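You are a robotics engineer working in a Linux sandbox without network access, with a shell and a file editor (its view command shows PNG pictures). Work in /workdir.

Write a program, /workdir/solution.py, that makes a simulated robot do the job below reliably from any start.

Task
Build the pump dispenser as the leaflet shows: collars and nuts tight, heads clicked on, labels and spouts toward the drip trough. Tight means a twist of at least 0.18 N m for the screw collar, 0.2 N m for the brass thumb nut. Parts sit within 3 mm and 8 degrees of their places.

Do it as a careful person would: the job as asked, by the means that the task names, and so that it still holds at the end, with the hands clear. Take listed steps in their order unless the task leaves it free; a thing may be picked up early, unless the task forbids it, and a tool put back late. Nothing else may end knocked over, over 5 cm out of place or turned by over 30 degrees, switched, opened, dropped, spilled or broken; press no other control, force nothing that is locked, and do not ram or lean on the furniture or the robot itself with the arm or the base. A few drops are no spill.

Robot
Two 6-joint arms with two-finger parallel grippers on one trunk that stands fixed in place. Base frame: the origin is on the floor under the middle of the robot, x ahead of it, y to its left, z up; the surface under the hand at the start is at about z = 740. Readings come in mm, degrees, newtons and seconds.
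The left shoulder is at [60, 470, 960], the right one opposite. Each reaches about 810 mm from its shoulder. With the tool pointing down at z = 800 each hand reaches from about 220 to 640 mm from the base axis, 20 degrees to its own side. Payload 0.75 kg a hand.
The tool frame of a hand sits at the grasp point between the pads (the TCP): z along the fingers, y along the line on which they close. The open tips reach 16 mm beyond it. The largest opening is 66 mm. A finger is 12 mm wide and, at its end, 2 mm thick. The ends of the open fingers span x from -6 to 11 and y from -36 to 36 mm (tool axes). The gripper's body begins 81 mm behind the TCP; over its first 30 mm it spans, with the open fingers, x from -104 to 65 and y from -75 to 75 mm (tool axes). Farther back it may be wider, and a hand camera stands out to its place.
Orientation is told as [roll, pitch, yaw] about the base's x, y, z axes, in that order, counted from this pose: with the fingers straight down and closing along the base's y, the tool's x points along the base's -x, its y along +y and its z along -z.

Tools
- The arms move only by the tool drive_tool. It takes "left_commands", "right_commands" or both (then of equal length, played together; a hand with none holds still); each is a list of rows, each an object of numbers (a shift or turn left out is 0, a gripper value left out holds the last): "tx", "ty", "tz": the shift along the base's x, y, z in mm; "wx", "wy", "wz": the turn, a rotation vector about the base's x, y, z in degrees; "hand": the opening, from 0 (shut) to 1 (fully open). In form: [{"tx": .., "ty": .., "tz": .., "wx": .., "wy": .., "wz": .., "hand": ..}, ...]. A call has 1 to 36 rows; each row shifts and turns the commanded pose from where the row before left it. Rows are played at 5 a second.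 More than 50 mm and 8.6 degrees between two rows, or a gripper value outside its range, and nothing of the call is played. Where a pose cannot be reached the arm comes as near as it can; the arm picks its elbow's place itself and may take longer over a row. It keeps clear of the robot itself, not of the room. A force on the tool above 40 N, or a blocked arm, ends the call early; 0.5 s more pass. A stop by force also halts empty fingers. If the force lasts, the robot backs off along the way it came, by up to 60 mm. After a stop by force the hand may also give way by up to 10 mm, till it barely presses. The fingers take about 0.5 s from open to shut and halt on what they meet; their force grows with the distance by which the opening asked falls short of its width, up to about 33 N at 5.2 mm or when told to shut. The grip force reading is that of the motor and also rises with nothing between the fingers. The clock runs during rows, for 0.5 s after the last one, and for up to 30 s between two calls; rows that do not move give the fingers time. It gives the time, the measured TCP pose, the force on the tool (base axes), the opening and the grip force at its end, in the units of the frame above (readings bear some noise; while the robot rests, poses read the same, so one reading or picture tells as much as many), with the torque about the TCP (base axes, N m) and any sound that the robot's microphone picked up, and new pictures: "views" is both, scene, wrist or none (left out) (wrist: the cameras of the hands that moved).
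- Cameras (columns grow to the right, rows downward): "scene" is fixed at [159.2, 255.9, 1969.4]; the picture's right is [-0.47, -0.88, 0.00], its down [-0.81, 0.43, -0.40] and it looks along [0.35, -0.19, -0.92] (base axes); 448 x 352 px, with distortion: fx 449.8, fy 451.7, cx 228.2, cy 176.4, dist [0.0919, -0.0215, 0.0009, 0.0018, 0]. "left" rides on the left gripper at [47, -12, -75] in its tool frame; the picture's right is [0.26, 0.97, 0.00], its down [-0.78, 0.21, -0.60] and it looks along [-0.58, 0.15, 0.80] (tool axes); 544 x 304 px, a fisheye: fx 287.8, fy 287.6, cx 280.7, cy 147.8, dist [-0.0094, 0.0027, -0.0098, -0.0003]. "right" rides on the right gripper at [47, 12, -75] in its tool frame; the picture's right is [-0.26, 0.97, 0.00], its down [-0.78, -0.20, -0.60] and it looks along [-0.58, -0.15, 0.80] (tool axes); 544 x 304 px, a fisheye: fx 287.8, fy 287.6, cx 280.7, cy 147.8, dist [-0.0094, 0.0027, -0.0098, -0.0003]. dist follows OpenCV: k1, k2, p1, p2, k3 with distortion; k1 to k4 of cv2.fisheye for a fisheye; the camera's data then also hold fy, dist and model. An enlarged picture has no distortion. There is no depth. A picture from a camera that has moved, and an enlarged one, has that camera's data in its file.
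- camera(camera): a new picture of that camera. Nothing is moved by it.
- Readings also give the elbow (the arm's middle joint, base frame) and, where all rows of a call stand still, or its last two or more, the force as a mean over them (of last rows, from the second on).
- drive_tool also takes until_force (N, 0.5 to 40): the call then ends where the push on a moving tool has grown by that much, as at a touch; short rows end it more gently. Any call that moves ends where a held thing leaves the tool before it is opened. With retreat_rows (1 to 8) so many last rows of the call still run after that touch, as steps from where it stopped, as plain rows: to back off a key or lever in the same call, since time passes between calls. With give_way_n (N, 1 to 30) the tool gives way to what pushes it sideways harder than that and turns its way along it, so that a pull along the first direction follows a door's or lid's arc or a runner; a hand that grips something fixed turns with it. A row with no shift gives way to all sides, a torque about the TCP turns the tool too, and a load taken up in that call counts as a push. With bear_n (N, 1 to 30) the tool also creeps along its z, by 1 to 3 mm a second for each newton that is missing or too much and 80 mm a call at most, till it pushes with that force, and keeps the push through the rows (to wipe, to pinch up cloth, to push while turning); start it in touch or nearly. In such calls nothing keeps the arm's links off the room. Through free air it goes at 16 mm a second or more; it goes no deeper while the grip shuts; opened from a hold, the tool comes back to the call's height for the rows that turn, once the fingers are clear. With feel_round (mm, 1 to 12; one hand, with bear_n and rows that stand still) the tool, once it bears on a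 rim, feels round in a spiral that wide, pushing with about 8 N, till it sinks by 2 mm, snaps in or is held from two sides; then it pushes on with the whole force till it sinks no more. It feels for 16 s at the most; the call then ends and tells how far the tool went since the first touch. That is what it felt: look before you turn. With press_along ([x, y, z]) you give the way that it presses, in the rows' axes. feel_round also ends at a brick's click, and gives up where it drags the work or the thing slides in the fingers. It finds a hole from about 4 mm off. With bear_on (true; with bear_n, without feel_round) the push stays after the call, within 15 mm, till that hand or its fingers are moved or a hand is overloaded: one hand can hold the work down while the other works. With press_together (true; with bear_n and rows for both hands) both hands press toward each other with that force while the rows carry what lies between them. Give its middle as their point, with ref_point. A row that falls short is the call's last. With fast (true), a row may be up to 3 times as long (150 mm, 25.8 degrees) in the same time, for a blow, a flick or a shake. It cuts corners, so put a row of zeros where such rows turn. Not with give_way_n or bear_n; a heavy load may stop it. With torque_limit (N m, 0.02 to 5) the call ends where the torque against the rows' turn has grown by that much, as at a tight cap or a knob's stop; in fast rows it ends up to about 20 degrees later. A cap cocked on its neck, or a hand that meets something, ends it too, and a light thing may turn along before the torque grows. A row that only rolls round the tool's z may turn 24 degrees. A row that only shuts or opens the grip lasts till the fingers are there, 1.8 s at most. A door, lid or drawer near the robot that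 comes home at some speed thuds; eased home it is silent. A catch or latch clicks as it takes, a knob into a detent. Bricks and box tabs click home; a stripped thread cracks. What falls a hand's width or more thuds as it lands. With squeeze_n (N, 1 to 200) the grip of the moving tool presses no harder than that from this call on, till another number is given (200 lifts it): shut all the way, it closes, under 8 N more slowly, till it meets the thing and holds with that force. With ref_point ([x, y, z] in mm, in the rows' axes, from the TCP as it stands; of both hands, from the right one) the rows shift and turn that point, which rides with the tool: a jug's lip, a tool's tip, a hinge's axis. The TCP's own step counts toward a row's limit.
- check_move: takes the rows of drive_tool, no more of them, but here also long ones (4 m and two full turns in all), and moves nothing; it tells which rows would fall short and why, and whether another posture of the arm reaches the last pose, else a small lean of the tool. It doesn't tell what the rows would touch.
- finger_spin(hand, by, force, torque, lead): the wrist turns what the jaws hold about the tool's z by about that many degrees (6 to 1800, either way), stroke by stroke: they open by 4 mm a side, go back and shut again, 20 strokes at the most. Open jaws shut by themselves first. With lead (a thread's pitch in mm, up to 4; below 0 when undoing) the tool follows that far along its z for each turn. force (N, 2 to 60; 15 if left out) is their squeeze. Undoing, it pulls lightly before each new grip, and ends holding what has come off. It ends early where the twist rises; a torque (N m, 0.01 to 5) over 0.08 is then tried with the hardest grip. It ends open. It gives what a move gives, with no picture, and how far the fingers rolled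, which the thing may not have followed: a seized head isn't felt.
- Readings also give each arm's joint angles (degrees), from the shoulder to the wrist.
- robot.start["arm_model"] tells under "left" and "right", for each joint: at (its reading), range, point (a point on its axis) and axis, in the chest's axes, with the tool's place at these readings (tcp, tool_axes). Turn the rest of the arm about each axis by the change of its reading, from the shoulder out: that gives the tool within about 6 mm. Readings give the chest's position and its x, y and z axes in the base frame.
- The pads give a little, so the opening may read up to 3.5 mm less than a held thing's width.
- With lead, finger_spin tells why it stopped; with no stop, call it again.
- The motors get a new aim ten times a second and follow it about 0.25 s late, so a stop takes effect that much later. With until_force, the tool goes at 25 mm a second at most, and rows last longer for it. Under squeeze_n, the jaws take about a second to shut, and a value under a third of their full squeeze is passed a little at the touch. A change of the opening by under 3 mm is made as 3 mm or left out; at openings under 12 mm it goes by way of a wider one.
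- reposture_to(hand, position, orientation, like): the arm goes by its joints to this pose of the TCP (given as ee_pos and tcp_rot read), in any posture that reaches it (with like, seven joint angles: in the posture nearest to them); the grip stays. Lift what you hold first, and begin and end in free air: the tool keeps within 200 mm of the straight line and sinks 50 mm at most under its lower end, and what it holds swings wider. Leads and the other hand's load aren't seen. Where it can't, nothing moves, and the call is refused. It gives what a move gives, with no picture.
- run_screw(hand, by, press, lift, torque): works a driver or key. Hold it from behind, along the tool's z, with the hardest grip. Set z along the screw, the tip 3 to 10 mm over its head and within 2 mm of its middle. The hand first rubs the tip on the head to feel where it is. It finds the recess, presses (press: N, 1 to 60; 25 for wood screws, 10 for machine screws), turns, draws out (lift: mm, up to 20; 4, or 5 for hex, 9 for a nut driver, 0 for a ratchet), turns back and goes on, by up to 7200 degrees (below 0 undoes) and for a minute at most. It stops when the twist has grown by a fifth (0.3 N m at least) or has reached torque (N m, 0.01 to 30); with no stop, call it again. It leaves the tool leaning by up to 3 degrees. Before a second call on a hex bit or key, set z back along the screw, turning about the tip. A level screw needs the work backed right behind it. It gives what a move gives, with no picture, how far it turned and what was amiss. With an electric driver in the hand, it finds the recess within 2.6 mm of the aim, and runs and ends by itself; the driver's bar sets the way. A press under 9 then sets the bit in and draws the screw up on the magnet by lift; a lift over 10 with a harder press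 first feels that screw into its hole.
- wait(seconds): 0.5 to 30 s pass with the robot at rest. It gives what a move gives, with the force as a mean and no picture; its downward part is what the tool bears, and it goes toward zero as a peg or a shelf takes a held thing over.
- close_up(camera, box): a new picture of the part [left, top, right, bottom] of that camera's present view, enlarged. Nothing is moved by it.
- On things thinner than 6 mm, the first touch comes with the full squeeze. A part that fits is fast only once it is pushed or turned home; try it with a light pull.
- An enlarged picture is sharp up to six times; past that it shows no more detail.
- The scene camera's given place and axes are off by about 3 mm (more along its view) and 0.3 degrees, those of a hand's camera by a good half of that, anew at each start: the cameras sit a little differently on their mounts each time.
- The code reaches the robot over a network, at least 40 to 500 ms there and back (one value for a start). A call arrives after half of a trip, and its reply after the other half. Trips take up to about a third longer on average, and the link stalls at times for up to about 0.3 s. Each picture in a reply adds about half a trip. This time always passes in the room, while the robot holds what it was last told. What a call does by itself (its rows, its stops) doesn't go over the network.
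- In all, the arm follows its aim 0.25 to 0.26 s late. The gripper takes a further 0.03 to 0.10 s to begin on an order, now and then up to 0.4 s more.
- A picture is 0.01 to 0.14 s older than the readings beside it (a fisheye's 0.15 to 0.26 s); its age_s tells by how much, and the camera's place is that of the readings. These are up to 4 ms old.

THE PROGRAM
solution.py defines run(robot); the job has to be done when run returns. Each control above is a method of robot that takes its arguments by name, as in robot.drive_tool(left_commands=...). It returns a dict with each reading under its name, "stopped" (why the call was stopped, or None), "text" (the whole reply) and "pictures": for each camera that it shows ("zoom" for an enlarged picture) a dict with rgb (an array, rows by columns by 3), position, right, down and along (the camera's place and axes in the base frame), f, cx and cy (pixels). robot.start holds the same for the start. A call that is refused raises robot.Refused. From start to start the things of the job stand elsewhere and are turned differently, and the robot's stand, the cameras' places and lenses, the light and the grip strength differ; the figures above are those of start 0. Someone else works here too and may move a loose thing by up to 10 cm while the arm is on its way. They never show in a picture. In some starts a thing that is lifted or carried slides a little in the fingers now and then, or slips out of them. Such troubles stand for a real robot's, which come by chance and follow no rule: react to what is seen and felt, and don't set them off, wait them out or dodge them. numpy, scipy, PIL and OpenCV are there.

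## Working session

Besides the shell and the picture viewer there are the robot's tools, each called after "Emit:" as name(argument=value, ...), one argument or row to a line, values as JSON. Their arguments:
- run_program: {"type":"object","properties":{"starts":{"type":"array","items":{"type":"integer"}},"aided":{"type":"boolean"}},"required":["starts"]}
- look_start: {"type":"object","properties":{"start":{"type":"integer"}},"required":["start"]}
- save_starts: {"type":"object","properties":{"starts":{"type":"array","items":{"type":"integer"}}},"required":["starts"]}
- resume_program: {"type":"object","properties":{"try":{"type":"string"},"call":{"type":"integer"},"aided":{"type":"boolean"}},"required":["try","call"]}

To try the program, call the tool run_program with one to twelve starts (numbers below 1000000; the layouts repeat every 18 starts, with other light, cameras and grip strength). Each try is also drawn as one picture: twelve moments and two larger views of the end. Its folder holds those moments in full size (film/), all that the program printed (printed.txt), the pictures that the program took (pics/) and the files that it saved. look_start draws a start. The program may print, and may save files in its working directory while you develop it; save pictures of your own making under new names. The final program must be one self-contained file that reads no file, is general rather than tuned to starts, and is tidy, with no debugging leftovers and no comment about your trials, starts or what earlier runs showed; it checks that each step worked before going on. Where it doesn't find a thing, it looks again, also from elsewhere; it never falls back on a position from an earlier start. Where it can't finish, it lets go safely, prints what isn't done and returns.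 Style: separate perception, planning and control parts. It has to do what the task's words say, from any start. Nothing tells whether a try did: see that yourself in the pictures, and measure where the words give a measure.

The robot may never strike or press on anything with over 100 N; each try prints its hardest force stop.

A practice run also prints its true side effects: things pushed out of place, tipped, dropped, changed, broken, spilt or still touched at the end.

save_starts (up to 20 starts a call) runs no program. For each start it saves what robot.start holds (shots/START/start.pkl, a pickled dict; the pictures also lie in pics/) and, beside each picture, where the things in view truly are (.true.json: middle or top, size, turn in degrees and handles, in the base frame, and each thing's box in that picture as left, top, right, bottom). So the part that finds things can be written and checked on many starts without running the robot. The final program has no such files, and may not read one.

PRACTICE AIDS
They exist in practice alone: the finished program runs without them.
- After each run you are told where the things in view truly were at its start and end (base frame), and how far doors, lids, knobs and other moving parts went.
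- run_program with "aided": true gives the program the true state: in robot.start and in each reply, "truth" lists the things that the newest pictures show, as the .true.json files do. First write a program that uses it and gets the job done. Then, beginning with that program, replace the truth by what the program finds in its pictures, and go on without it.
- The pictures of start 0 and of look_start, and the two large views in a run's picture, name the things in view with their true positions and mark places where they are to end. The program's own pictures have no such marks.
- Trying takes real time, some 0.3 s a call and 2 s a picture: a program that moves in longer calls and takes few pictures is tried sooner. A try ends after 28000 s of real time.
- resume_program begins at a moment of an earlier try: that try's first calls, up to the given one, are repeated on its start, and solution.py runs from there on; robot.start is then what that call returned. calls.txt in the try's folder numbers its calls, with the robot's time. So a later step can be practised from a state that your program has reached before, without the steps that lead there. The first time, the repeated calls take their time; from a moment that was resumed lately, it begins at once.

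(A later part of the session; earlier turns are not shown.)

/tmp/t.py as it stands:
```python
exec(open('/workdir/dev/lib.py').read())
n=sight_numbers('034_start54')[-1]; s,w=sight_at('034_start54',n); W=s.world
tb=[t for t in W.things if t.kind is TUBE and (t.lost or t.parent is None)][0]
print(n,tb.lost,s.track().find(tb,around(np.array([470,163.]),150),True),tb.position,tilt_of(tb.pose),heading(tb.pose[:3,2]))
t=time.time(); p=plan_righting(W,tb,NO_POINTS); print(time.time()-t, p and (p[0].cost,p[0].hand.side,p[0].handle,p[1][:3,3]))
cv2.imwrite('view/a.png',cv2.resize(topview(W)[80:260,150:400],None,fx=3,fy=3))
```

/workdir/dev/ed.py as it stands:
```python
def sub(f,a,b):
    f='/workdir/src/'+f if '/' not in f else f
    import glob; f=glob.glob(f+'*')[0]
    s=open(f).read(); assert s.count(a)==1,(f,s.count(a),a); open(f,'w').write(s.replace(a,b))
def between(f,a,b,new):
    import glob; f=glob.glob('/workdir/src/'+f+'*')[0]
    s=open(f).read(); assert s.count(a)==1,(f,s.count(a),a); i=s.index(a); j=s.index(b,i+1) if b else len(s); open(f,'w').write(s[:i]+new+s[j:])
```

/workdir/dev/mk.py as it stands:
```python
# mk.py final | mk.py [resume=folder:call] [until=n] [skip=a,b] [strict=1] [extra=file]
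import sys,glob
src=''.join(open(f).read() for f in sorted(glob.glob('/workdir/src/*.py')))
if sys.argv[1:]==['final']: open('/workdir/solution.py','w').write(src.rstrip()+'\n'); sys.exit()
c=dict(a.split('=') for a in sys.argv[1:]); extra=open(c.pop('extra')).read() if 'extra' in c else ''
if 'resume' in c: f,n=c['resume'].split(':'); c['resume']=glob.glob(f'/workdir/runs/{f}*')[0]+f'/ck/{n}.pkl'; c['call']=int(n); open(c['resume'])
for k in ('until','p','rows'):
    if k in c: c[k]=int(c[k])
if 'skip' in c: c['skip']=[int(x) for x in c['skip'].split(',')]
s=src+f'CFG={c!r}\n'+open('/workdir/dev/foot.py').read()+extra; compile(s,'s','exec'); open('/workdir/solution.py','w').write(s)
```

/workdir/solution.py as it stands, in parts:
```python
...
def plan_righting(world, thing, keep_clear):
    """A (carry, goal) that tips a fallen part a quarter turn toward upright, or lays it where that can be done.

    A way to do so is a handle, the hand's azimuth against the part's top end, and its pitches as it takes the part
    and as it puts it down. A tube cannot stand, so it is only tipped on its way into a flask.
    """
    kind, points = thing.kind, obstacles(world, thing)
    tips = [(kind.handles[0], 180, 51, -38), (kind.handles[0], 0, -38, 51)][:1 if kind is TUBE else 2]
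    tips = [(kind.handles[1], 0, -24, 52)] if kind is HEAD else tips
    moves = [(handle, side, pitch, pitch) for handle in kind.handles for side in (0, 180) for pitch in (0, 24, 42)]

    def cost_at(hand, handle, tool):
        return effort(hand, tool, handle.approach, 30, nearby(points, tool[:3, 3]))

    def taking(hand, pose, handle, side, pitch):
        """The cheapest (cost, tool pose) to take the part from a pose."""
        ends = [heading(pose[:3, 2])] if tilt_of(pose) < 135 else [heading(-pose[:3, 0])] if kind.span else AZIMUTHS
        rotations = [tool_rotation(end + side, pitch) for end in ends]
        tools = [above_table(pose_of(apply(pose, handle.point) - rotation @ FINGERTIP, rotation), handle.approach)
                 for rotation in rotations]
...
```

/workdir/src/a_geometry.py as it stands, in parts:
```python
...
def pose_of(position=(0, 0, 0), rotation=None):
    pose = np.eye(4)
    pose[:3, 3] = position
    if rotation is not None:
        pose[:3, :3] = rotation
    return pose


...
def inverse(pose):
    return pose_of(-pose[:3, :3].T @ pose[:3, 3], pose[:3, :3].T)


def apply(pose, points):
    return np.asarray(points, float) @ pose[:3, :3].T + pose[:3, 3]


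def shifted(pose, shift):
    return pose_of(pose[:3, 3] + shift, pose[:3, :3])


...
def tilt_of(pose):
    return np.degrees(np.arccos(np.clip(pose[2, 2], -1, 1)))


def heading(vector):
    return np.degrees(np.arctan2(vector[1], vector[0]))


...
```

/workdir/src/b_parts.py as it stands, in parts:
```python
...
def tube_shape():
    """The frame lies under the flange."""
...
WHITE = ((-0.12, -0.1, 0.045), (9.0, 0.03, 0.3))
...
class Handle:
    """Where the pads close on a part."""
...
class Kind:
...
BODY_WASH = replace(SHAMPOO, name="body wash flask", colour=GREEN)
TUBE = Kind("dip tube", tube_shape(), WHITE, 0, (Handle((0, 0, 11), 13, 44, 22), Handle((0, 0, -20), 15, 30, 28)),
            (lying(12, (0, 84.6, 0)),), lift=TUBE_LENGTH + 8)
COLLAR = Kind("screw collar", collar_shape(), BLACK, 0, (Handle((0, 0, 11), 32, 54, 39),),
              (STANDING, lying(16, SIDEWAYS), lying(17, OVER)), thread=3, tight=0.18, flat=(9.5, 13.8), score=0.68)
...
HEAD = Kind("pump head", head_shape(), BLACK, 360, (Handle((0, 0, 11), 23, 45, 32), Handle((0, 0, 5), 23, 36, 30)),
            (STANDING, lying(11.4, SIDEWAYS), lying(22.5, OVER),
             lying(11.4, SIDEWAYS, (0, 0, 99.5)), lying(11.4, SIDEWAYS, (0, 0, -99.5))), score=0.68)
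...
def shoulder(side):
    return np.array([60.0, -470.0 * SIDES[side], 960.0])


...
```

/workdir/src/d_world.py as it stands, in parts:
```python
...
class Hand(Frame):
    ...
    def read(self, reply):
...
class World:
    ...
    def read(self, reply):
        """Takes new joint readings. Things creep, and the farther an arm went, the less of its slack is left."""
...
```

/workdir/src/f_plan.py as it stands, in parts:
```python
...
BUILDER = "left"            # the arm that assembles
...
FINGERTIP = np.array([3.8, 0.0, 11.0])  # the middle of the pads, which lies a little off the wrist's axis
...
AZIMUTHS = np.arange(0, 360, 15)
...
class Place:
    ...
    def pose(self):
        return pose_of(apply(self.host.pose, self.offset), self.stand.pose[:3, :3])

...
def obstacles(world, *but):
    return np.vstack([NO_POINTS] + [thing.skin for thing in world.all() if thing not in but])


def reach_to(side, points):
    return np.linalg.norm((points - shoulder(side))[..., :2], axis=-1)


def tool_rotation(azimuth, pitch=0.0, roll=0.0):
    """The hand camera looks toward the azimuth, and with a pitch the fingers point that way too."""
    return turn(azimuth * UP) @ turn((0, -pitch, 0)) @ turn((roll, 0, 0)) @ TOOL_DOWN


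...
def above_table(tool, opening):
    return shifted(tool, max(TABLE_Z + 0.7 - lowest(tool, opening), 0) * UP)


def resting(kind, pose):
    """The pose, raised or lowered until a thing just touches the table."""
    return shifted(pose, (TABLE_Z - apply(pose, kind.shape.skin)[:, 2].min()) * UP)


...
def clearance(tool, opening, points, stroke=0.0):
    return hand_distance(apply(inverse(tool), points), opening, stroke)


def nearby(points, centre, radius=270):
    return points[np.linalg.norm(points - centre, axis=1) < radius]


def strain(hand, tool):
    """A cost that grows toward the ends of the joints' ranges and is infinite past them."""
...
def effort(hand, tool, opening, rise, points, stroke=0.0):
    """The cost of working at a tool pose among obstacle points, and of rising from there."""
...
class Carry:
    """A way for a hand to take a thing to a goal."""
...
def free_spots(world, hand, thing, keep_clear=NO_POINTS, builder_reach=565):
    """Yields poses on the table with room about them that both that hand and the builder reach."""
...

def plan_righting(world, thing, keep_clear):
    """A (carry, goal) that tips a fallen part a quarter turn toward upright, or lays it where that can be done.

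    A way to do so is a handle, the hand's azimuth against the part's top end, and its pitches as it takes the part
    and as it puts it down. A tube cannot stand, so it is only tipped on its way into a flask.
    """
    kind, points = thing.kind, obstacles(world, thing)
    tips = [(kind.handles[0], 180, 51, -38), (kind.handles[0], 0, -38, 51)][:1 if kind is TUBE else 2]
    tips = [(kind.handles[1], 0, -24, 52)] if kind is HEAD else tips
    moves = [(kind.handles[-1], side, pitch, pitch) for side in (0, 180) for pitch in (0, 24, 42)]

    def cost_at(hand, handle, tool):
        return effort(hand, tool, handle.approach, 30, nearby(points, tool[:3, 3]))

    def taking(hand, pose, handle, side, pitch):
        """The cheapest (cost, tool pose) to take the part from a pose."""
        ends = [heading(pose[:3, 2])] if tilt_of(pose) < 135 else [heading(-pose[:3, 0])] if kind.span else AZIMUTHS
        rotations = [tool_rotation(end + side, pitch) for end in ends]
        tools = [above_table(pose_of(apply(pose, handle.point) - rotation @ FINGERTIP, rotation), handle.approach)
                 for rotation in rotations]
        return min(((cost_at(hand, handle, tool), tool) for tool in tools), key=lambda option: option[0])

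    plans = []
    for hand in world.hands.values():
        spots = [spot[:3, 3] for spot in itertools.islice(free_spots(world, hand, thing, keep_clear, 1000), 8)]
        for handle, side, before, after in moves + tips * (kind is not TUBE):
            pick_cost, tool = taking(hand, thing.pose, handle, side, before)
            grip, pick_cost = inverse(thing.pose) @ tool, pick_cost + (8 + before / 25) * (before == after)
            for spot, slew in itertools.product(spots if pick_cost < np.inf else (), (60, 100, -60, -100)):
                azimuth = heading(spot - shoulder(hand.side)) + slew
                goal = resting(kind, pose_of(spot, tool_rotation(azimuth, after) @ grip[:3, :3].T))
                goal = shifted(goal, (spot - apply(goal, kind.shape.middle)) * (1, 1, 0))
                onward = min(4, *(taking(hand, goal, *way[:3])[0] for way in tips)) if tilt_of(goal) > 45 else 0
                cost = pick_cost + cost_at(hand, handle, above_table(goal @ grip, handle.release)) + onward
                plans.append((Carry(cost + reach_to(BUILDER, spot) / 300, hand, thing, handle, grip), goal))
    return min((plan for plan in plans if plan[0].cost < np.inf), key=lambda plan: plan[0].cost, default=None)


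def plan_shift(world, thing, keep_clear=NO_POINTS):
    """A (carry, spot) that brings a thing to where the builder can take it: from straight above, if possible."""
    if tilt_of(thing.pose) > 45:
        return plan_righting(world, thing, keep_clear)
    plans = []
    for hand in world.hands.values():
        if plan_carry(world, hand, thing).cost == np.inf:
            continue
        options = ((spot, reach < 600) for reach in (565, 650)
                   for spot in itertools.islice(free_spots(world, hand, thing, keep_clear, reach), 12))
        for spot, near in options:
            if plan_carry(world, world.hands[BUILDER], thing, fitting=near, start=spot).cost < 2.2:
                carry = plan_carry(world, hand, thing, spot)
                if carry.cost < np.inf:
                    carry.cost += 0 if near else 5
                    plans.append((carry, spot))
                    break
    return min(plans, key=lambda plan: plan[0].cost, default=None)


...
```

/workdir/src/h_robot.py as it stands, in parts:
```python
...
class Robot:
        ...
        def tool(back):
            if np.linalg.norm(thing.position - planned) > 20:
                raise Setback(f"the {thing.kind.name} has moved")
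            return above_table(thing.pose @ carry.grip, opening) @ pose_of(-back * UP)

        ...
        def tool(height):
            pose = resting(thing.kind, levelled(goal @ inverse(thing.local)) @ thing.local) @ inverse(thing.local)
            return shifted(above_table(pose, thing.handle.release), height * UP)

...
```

View /workdir/view/a.png

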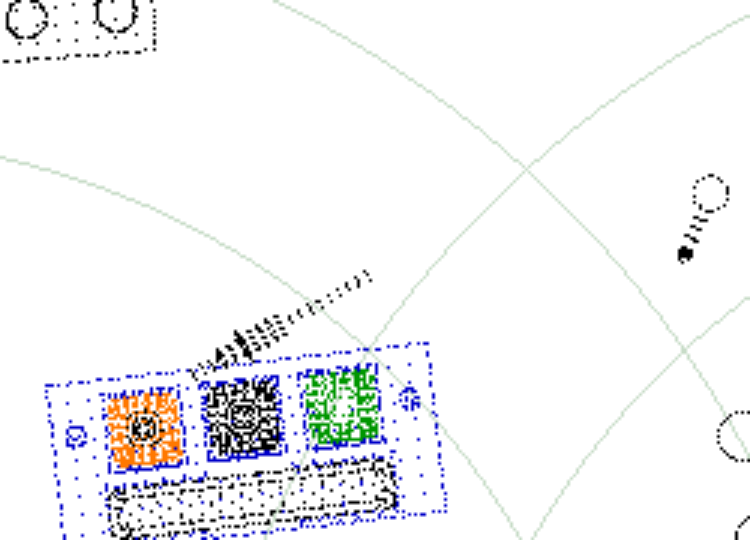

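```bash
cd /workdir && cat > /tmp/e.py <<'EOF'
exec(open('/workdir/dev/ed.py').read())
sub('b','''TUBE = Kind("dip tube", tube_shape(), WHITE, 0, (Handle((0, 0, 11), 13, 44, 22), Handle((0, 0, -20), 15, 30, 28)),
''','''TUBE = Kind("dip tube", tube_shape(), WHITE, 0,
            (Handle((0, 0, 11), 13, 44, 22), Handle((0, 0, -20), 15, 30, 28), Handle((0, 0, -84), 6, 20, 20)),
''')
sub('f','''    moves = [(kind.handles[-1], side, pitch, pitch) for side in (0, 180) for pitch in (0, 24, 42)]
''','''    moves = [(handle, side, pitch, pitch)
             for handle in kind.handles[1:] or kind.handles for side in (0, 180) for pitch in (0, 24, 42)]
''')
sub('f','''            grip, pick_cost = inverse(thing.pose) @ tool, pick_cost + (8 + before / 25) * (before == after)
''','''            grip, overhang = inverse(thing.pose) @ tool, np.linalg.norm(handle.point - kind.shape.middle)
            pick_cost += (8 + before / 25 + overhang / 15) * (before == after)
''')
EOF
python /tmp/e.py; python /tmp/t.py; dev/ev 034_start63 0 260 | grep -v label | head -60
```

```text
267 True True [459.29 187.35 752.  ] 84.59927149502798 119.58428863770973
0.08827495574951172 None
  18    28 PICK left shamp [349. 279. 740.] cost 0.3 tilt 0
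  33    53 SETDOWN [327.8  39.8] 
  33    53 PICK left condi [446. 348. 740.] cost 0.2 tilt 0
  48    77 SETDOWN [483.  489.9] 
  48    77 DRAG left [584.2 129.5 740. ] 22 [-133.8  148.6    0. ] tilt 16 y -3
  56    98   stand [460.3 279.  740. ] 36 -3
  56    98 DRAG left [460.3 279.  740. ] 36 [-19.6  -4.2   0. ] tilt 0 y -1
  63   112   stand [444.3 273.6 740. ] 36 -15
  63   112 PICK left troug [383. 136. 740.] cost 5.3 tilt 0
  72   126 INSERT troug ck
  73   129   > drive_tool  heard: thud
  73   129 INJECTED DROP troug [414.1, 253.6, 830.2]
  74   130 SETBACK the drip trough slipped out of the fingers
  74   130 RECOVER ck ['troug']
  79   138   recall troug True 0.87
  84   147 SETBACK the drip trough does not sit right
  84   147 PICK left troug [415. 254. 752.] cost 15.8 tilt 0
  98   165 SETBACK the fingers missed the drip trough
  98   165 PICK left troug [415. 252. 753.] cost 16.4 tilt 0
 109   180 SETBACK the fingers missed the drip trough
 109   180 PICK left troug [415. 256. 753.] cost 7.1 tilt 25
 112   185 SETBACK the drip trough is not where it was
 112   185 RECOVER ck ['troug']
 115   191   recall troug True 0.91
 115   191 PICK left troug [415. 254. 752.] cost 17.3 tilt 0
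 128   208 INSERT troug ck
 144   226 FINISH troug ck [ 0.1 -0.  -0.1]
 152   242 DONE troug [-2.   2.  -2.5  0.1 -0.2 -0. ]
 154   247 PICK left shamp [327.  41. 740.] cost 0.3 tilt 0
 163   260 INSERT shamp ck
 173   275 FINISH shamp ck [ 0.2 -0.2  0.6]
 179   283 DONE shamp [ 0.4  0.3  1.2  0.2  0.4 -0.6]
 181   288 PICK left condi [483. 490. 740.] cost 0.3 tilt 0
 190   301 INSERT condi ck
 200   315 FINISH condi ck [ 0.2 -0.1  0.6]
 206   323 DONE condi [ 0.3 -0.8  1.  -0.2  0.4 -0.3]
 208   327 PICK left body [334. 439. 740.] cost 0.4 tilt 0
 217   341 INJECTED DROP body [332.7, 437.3, 875.7]
 218   342 SETBACK the body wash flask slipped out of the fingers
 218   342 RECOVER ck ['body']
 223   349   find body 0.84 [337. 441. 740.] -80 0
 225   354 PICK left body [337. 441. 740.] cost 0.4 tilt 0
 234   367 INSERT body ck
 244   382 FINISH body ck [ 0.1 -0.1 -0.4]
 250   390 DONE body [ 0.5 -0.5  0.1 -0.2  0.   0. ]
 250   390 PICK left tube [602. 370. 849.] cost 3.3 tilt 0
 259   410 INSERT tube ck
 260   411   > drive_tool {'fast': True} heard: thud
 260   411 INJECTED DROP tube [569.1, 368.5, 1030.5]
```

```bash
cd /workdir && cat >> /tmp/t.py <<'EOF'
pts=obstacles(W,tb)
for hand in W.hands.values():
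  for h in TUBE.handles[2:]:
    for side in (0,180,90,-90):
      for pitch in (0,24,42):
        R=tool_rotation(heading(tb.pose[:3,2])+side,pitch); tool=above_table(pose_of(apply(tb.pose,h.point)-R@FINGERTIP,R),h.approach)
        print(hand.side,side,pitch,tool[:3,3].round(),round(reach_to(hand.side,tool[:3,3])),round(strain(hand,tool),1),round(clearance(tool,h.approach,pts),1))
EOF
python /tmp/t.py; dev/lg 034_start63 84 128 170 | grep -v " miss " | head -60
```

```text
267 True True [459.29 187.35 752.  ] 84.59927149502798 119.58428863770973
0.08816099166870117 None
left 0 0 [499. 118. 757.] 563 1.0 -17.1
left 0 24 [501. 114. 759.] 567 inf 3.5
left 0 42 [503. 111. 758.] 570 inf 23.1
left 180 0 [502. 111. 757.] 570 0.1 -13.9
left 180 24 [500. 116. 759.] 565 0.4 -27.1
left 180 42 [498. 119. 758.] 562 1.6 -35.7
left 90 0 [497. 113. 757.] 565 0.4 -24.0
left 90 24 [501. 115. 759.] 566 inf 19.2
left 90 42 [505. 117. 758.] 568 inf 39.8
left -90 0 [504. 117. 757.] 567 0.2 -8.5
left -90 24 [500. 114. 759.] 566 0.3 -28.0
left -90 42 [497. 112. 758.] 564 0.6 -37.7
right 0 0 [499. 118. 757.] 734 inf -17.1
right 0 24 [501. 114. 759.] 732 inf 3.5
right 0 42 [503. 111. 758.] 730 inf 23.1
right 180 0 [502. 111. 757.] 731 inf -13.9
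right 180 24 [500. 116. 759.] 732 inf -27.1
right 180 42 [498. 119. 758.] 734 inf -35.7
right 90 0 [497. 113. 757.] 729 inf -24.0
right 90 24 [501. 115. 759.] 733 inf 19.2
right 90 42 [505. 117. 758.] 736 inf 39.8
right -90 0 [504. 117. 757.] 736 inf -8.5
right -90 24 [500. 114. 759.] 731 inf -28.0
right -90 42 [497. 112. 758.] 728 inf -37.7
  84   147   look 0.5s  troug 0.87 d0.8/1.4 stand 0.72 d0.6/0.3 | rac75 con80 bar69 lea54 tub73 hea84
  84   147 SETBACK the drip trough does not sit right
  84   147 PICK left troug [415. 254. 752.] cost 15.8 tilt 0
  85   151   move l 109 err [-0.5 -1.1 -1.9  0.4  0.1  0.1]  
  86   153   move l 116 err [-0.3 -0.6 -0.4 -0.3 -0.1 -0.2]  
  87   153   look 0.4s  troug 0.92 d2.5/1.1 | sta74
  88   156   move l 20 err [ 0.4 -0.4  0.1  0.2 -0.2  0.2]  
  89   156   look 0.1s  troug 0.90 d1.1/0.2 | sta75
  90   157   move l 2 err [-0.2 -0.2 -1.2  0.2  0.1 -0.2]  
  91   157   look 0.0s  troug 0.89 d0.1/0.2 | sta75
  92   159   move l 4 err [ 0.2 -1.5  5.5 -0.3 -0.  -0.3]  
  93   159   look 0.0s  troug 0.89 d0.4/0.1 | sta76
  94   161   move l 1 err [-0.1 -2.3  5.4 -0.4 -0.2 -0.1]  
  95   161   look 0.0s  troug 0.90 d0.2/0.2 | sta78
  96   162   opening 0 200 2.0 32.7
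  97   163   opening 40 38.9 0.0
  98   165   move l 31 err [ 0.2  0.8 -2.1 -0.1  0.2  0.2]  
  98   165 SETBACK the fingers missed the drip trough
  98   165 PICK left troug [415. 252. 753.] cost 16.4 tilt 0
  99   170   move l 2 err [-1.7 -0.5 -1.3  0.   0.1 -0.2]  
 100   170   look 0.3s  troug 0.71 d3.6/1.1 | sta79 rac67
 101   172   move l 18 err [ 0.4 -0.1  1.3 -0.1  0.   0.7]  
 102   172   look 0.0s  troug 0.75 d0.8/0.2 | sta75
 103   174   move l 8 err [-0.6 -3.   6.  -0.4  0.  -0.2]  
 104   174   look 0.0s  troug 0.69 d0.2/0.1 | sta78
 105   176   move l 1 err [-0.7 -3.1  5.5 -0.3 -0.1 -0.2]  
 106   176   look 0.0s  troug 0.70 d0.2/0.1 | sta77
 107   177   opening 0 200 0.0 26.2
 108   178   opening 40 38.7 0.0
 109   180   move l 24 err [ 2.5  2.5 -5.7  0.2  0.4  0.3]  
 109   180 SETBACK the fingers missed the drip trough
 109   180 PICK left troug [415. 256. 753.] cost 7.1 tilt 25
 110   183   move l 124 err [ 2.5  0.9 -2.1  0.1 -0.1  0.2]  
 111   185   move l 121 err [-0.8 -1.2 -2.  -0.1  0.4 -0.4]  
 112   185   look 0.6s  troug 0.50 d1.5/0.5 | sta76 rac72
 112   185 SETBACK the drip trough is not where it was
 112   185 RECOVER ck ['troug']
 113   190   move l 327 err [ 0.7  2.1  0.7  0.4 -0.2  0.3]  
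 114   191   move l 1 err [ 0.4  0.7  0.6  0.2 -0.2  0. ]  
 115   191   look 0.1s  | sta77 rac60 sha69 bod82 con80 tub79 tub82
 115   191   recall troug True 0.91
 115   191 PICK left troug [415. 254. 752.] cost 17.3 tilt 0
 116   194   move l 248 err [-0.4 -0.2 -2.4  0.2  0.3  0.3]  
 117   197   move l 114 err [ 0.4 -1.4 -0.6 -0.  -0.  -0.5]  
 118   197   look 0.4s  troug 0.92 d1.0/0.7 | sta77 rac62
 119   199   move l 22 err [-0.7  1.4 -0.4  0.2  0.3  0.2]  
 120   199   look 0.0s  troug 0.93 d0.6/0.5 | sta74
 121   201   move l 2 err [ 0.3  0.4  0.4  0.  -0.2 -0.1]  
 122   201   look 0.0s  troug 0.93 d0.2/0.4 | sta73 rac71
 123   203   move l 12 err [-1.9 -2.9  0.1 -0.3  0.3 -0.3]  
 124   203   look 0.0s  troug 0.94 d0.2/0.3 | sta75
 125   205   move l 0 err [-1.7 -2.5 -0.  -0.3  0.2 -0.2]  
 126   205   look 0.0s  troug 0.93 d0.2/0.2 | sta74
 127   206   opening 0 200 31.9 33.4
 128   208   move l 25 err [ 0.4  0.8 -0.4  0.2 -0.1 -0.3]  
 128   208 INSERT troug ck
```

```bash
cd /workdir && cat > /tmp/e.py <<'EOF'
exec(open('/workdir/dev/ed.py').read())
between('f','def plan_righting','def plan_shift','''def plan_righting(world, thing, keep_clear):
    """A (carry, goal) that tips a fallen part a quarter turn toward upright, or lays it where that can be done.

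    A way to do so is a handle, the hand's azimuth against the part's top end, its pitch and roll as it takes the
    part, and its pitch as it puts it down. A tube cannot stand, so it is only tipped on its way into a flask.
    """
    kind, points = thing.kind, obstacles(world, thing)
    tips = [(kind.handles[0], 180, 51, 0, -38), (kind.handles[0], 0, -38, 0, 51)][:1 if kind is TUBE else 2]
    tips = [(kind.handles[1], 0, -24, 0, 52)] if kind is HEAD else tips
    moves = [(handle, side, pitch, roll, pitch) for handle, side, pitch, roll
             in itertools.product(kind.handles[1:] or kind.handles, (0, 180), (0, 24, 42), (0, 16, -16))]

    def cost_at(hand, handle, tool):
        return effort(hand, tool, handle.approach, 30, nearby(points, tool[:3, 3]))

    def taking(hand, pose, handle, side, pitch, roll):
        """The cheapest (cost, tool pose) to take the part from a pose."""
        ends = [heading(pose[:3, 2])] if tilt_of(pose) < 135 else [heading(-pose[:3, 0])] if kind.span else AZIMUTHS
        rotations = [tool_rotation(end + side, pitch, roll) for end in ends]
        tools = [above_table(pose_of(apply(pose, handle.point) - rotation @ FINGERTIP, rotation), handle.approach)
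                 for rotation in rotations]
        return min(((cost_at(hand, handle, tool), tool) for tool in tools), key=lambda option: option[0])

    plans = []
    for hand in world.hands.values():
        spots = [spot[:3, 3] for spot in itertools.islice(free_spots(world, hand, thing, keep_clear, 1000), 8)]
        for handle, side, before, roll, after in moves + tips * (kind is not TUBE):
            pick_cost, tool = taking(hand, thing.pose, handle, side, before, roll)
            grip, overhang = inverse(thing.pose) @ tool, np.linalg.norm(handle.point - kind.shape.middle)
            pick_cost += (8 + before / 25 + abs(roll) / 4 + overhang / 15) * (before == after)
            if pick_cost >= min((plan[0].cost for plan in plans), default=np.inf):
                continue
            for spot, slew in itertools.product(spots, (60, 100, -60, -100)):
                azimuth = heading(spot - shoulder(hand.side)) + slew
                goal = resting(kind, pose_of(spot, tool_rotation(azimuth, after, roll) @ grip[:3, :3].T))
                goal = shifted(goal, (spot - apply(goal, kind.shape.middle)) * (1, 1, 0))
                onward = min(4, *(taking(hand, goal, *way[:4])[0] for way in tips)) if tilt_of(goal) > 45 else 0
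                cost = pick_cost + cost_at(hand, handle, above_table(goal @ grip, handle.release)) + onward
                plans.append((Carry(cost + reach_to(BUILDER, spot) / 300, hand, thing, handle, grip), goal))
    return min((plan for plan in plans if plan[0].cost < np.inf), key=lambda plan: plan[0].cost, default=None)


''')
sub('f','moves + tips * (kind is not TUBE)','tips * (kind is not TUBE) + moves')
sub('j','tries=7','tries=12')
EOF
python /tmp/e.py; python /tmp/t.py | head -2; python dev/mk.py resume=034_start54:245 until=7
```

```text
267 True True [459.29 187.35 752.  ] 84.59927149502798 119.58428863770973
0.5267610549926758 (np.float64(21.62886148374979), 'left', Handle(point=(0, 0, -84), width=6, approach=20, release=20, play=4.0), array([544.91, 406.05, 751.95]))
```

Emit:
resume_program(
  try="034_start54",
  call=245,
)

```text
start 54: the program ran to its end; ended at 379 s after 0 calls; force stops 0; side effects: none; picture: runs/035_start54/film.png
truly, at the start (base frame, mm): dispenser stand middle [573.0, 53.0, 812.0], turned -85.0 degrees; drip trough middle [405.0, 40.0, 749.0], turned -104.0 degrees; shampoo flask middle [511.0, 243.0, 793.0], turned -111.0 degrees; dip tube middle [670.0, 391.0, 821.0], turned -85.0 degrees; conditioner flask middle [437.0, 247.0, 793.0], turned -67.0 degrees; dip tube middle [674.0, 331.0, 821.0], turned -85.0 degrees; body wash flask middle [589.0, 296.0, 793.0], turned -93.0 degrees; dip tube middle [679.0, 271.0, 821.0], turned -85.0 degrees; locking bar middle [641.0, -311.0, 762.0], turned -94.0 degrees; screw collar middle [396.0, -146.0, 748.0], turned -64.0 degrees; pump head middle [541.0, -118.0, 751.0], turned -113.0 degrees; screw collar middle [433.0, -206.0, 748.0], turned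 -99.0 degrees; pump head middle [510.0, -194.0, 751.0], turned -115.0 degrees; screw collar middle [327.0, -158.0, 748.0], turned -59.0 degrees; pump head middle [423.0, -276.0, 751.0], turned -108.0 degrees; brass thumb nut middle [358.0, -360.0, 747.0], turned -124.0 degrees
truly, at the end (base frame, mm): dispenser stand middle [387.0, 184.0, 812.0], turned -83.0 degrees; drip trough middle [353.0, 181.0, 759.0], turned -83.0 degrees; shampoo flask middle [401.0, 252.0, 803.0], turned -84.0 degrees; dip tube middle [401.0, 253.0, 829.0], turned 37.0 degrees; conditioner flask middle [409.0, 187.0, 803.0], turned -84.0 degrees; dip tube middle [408.0, 187.0, 829.0], turned -53.0 degrees; body wash flask middle [416.0, 121.0, 803.0], turned -84.0 degrees; dip tube middle [474.0, 169.0, 749.0], turned -140.0 degrees; locking bar middle [641.0, -311.0, 762.0], turned -94.0 degrees; screw collar middle [396.0, -146.0, 748.0], turned -64.0 degrees; pump head middle [541.0, -118.0, 751.0], turned -113.0 degrees; screw collar middle [433.0, -206.0, 748.0], turned -99.0 degrees; pump head middle [510.0, -194.0, 751.0], turned -115.0 degrees; screw collar middle [327.0, -158.0, 748.0], turned -59.0 degrees; pump head middle [423.0, -276.0, 751.0], turned -108.0 degrees; brass thumb nut middle [358.0, -360.0, 747.0], turned -124.0 degrees
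```

```bash
cd /workdir && python dev/mk.py resume=034_start54:245 until=8
```

```text
(no output)
```

Emit:
resume_program(
  try="034_start54",
  call=245,
)

```text
start 54: the program ran to its end; ended at 463 s after 64 calls; force stops 0; side effects: none; picture: runs/036_start54/film.png
truly, at the start (base frame, mm): dispenser stand middle [573.0, 53.0, 812.0], turned -85.0 degrees; drip trough middle [405.0, 40.0, 749.0], turned -104.0 degrees; shampoo flask middle [511.0, 243.0, 793.0], turned -111.0 degrees; dip tube middle [670.0, 391.0, 821.0], turned -85.0 degrees; conditioner flask middle [437.0, 247.0, 793.0], turned -67.0 degrees; dip tube middle [674.0, 331.0, 821.0], turned -85.0 degrees; body wash flask middle [589.0, 296.0, 793.0], turned -93.0 degrees; dip tube middle [679.0, 271.0, 821.0], turned -85.0 degrees; locking bar middle [641.0, -311.0, 762.0], turned -94.0 degrees; screw collar middle [396.0, -146.0, 748.0], turned -64.0 degrees; pump head middle [541.0, -118.0, 751.0], turned -113.0 degrees; screw collar middle [433.0, -206.0, 748.0], turned -99.0 degrees; pump head middle [510.0, -194.0, 751.0], turned -115.0 degrees; screw collar middle [327.0, -158.0, 748.0], turned -59.0 degrees; pump head middle [423.0, -276.0, 751.0], turned -108.0 degrees; brass thumb nut middle [358.0, -360.0, 747.0], turned -124.0 degrees
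truly, at the end (base frame, mm): dispenser stand middle [387.0, 184.0, 812.0], turned -83.0 degrees; drip trough middle [353.0, 181.0, 759.0], turned -83.0 degrees; shampoo flask middle [401.0, 252.0, 803.0], turned -84.0 degrees; dip tube middle [401.0, 253.0, 829.0], turned 37.0 degrees; conditioner flask middle [409.0, 187.0, 803.0], turned -84.0 degrees; dip tube middle [408.0, 187.0, 829.0], turned -53.0 degrees; body wash flask middle [416.0, 121.0, 803.0], turned -84.0 degrees; dip tube middle [416.0, 122.0, 829.0], turned -176.0 degrees; locking bar middle [641.0, -311.0, 762.0], turned -94.0 degrees; screw collar middle [396.0, -146.0, 748.0], turned -64.0 degrees; pump head middle [541.0, -118.0, 751.0], turned -113.0 degrees; screw collar middle [433.0, -206.0, 748.0], turned -99.0 degrees; pump head middle [510.0, -194.0, 751.0], turned -115.0 degrees; screw collar middle [327.0, -158.0, 748.0], turned -59.0 degrees; pump head middle [423.0, -276.0, 751.0], turned -108.0 degrees; brass thumb nut middle [358.0, -360.0, 747.0], turned -124.0 degrees
```

```bash
cd /workdir; dev/ev 036_start54 | head -60
```

```text
 245     0 RECOVER ck ['tube']
 250   386   recall tube False 0.39
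 250   386   find tube False [ 471.  134. 1017.] 6 1
 267   393   recall tube False 0.39
 267   393   find tube 0.52 [464. 190. 752.] 116 85
 267   393 PICK left tube [464. 190. 752.] cost 22.0 tilt 85
 282   421 SETDOWN [520.7 387. ] 
 282   421 PICK left tube [521. 387. 752.] cost 3.4 tilt 36
 291   439 INSERT tube ck
 306   460 FINISH tube ck [ 0.1  0.2 -0.3]
 309   463 DONE tube [-0.6  0.6 -0.1  0.3 -0.6 -0. ]
```

```bash
cd /workdir && python dev/mk.py && rm -rf keep/src_v8 && cp -r src keep/src_v8; df -h /workdir | tail -1
```

```text
/dev/vda        252G   11G   71G  14% /
```

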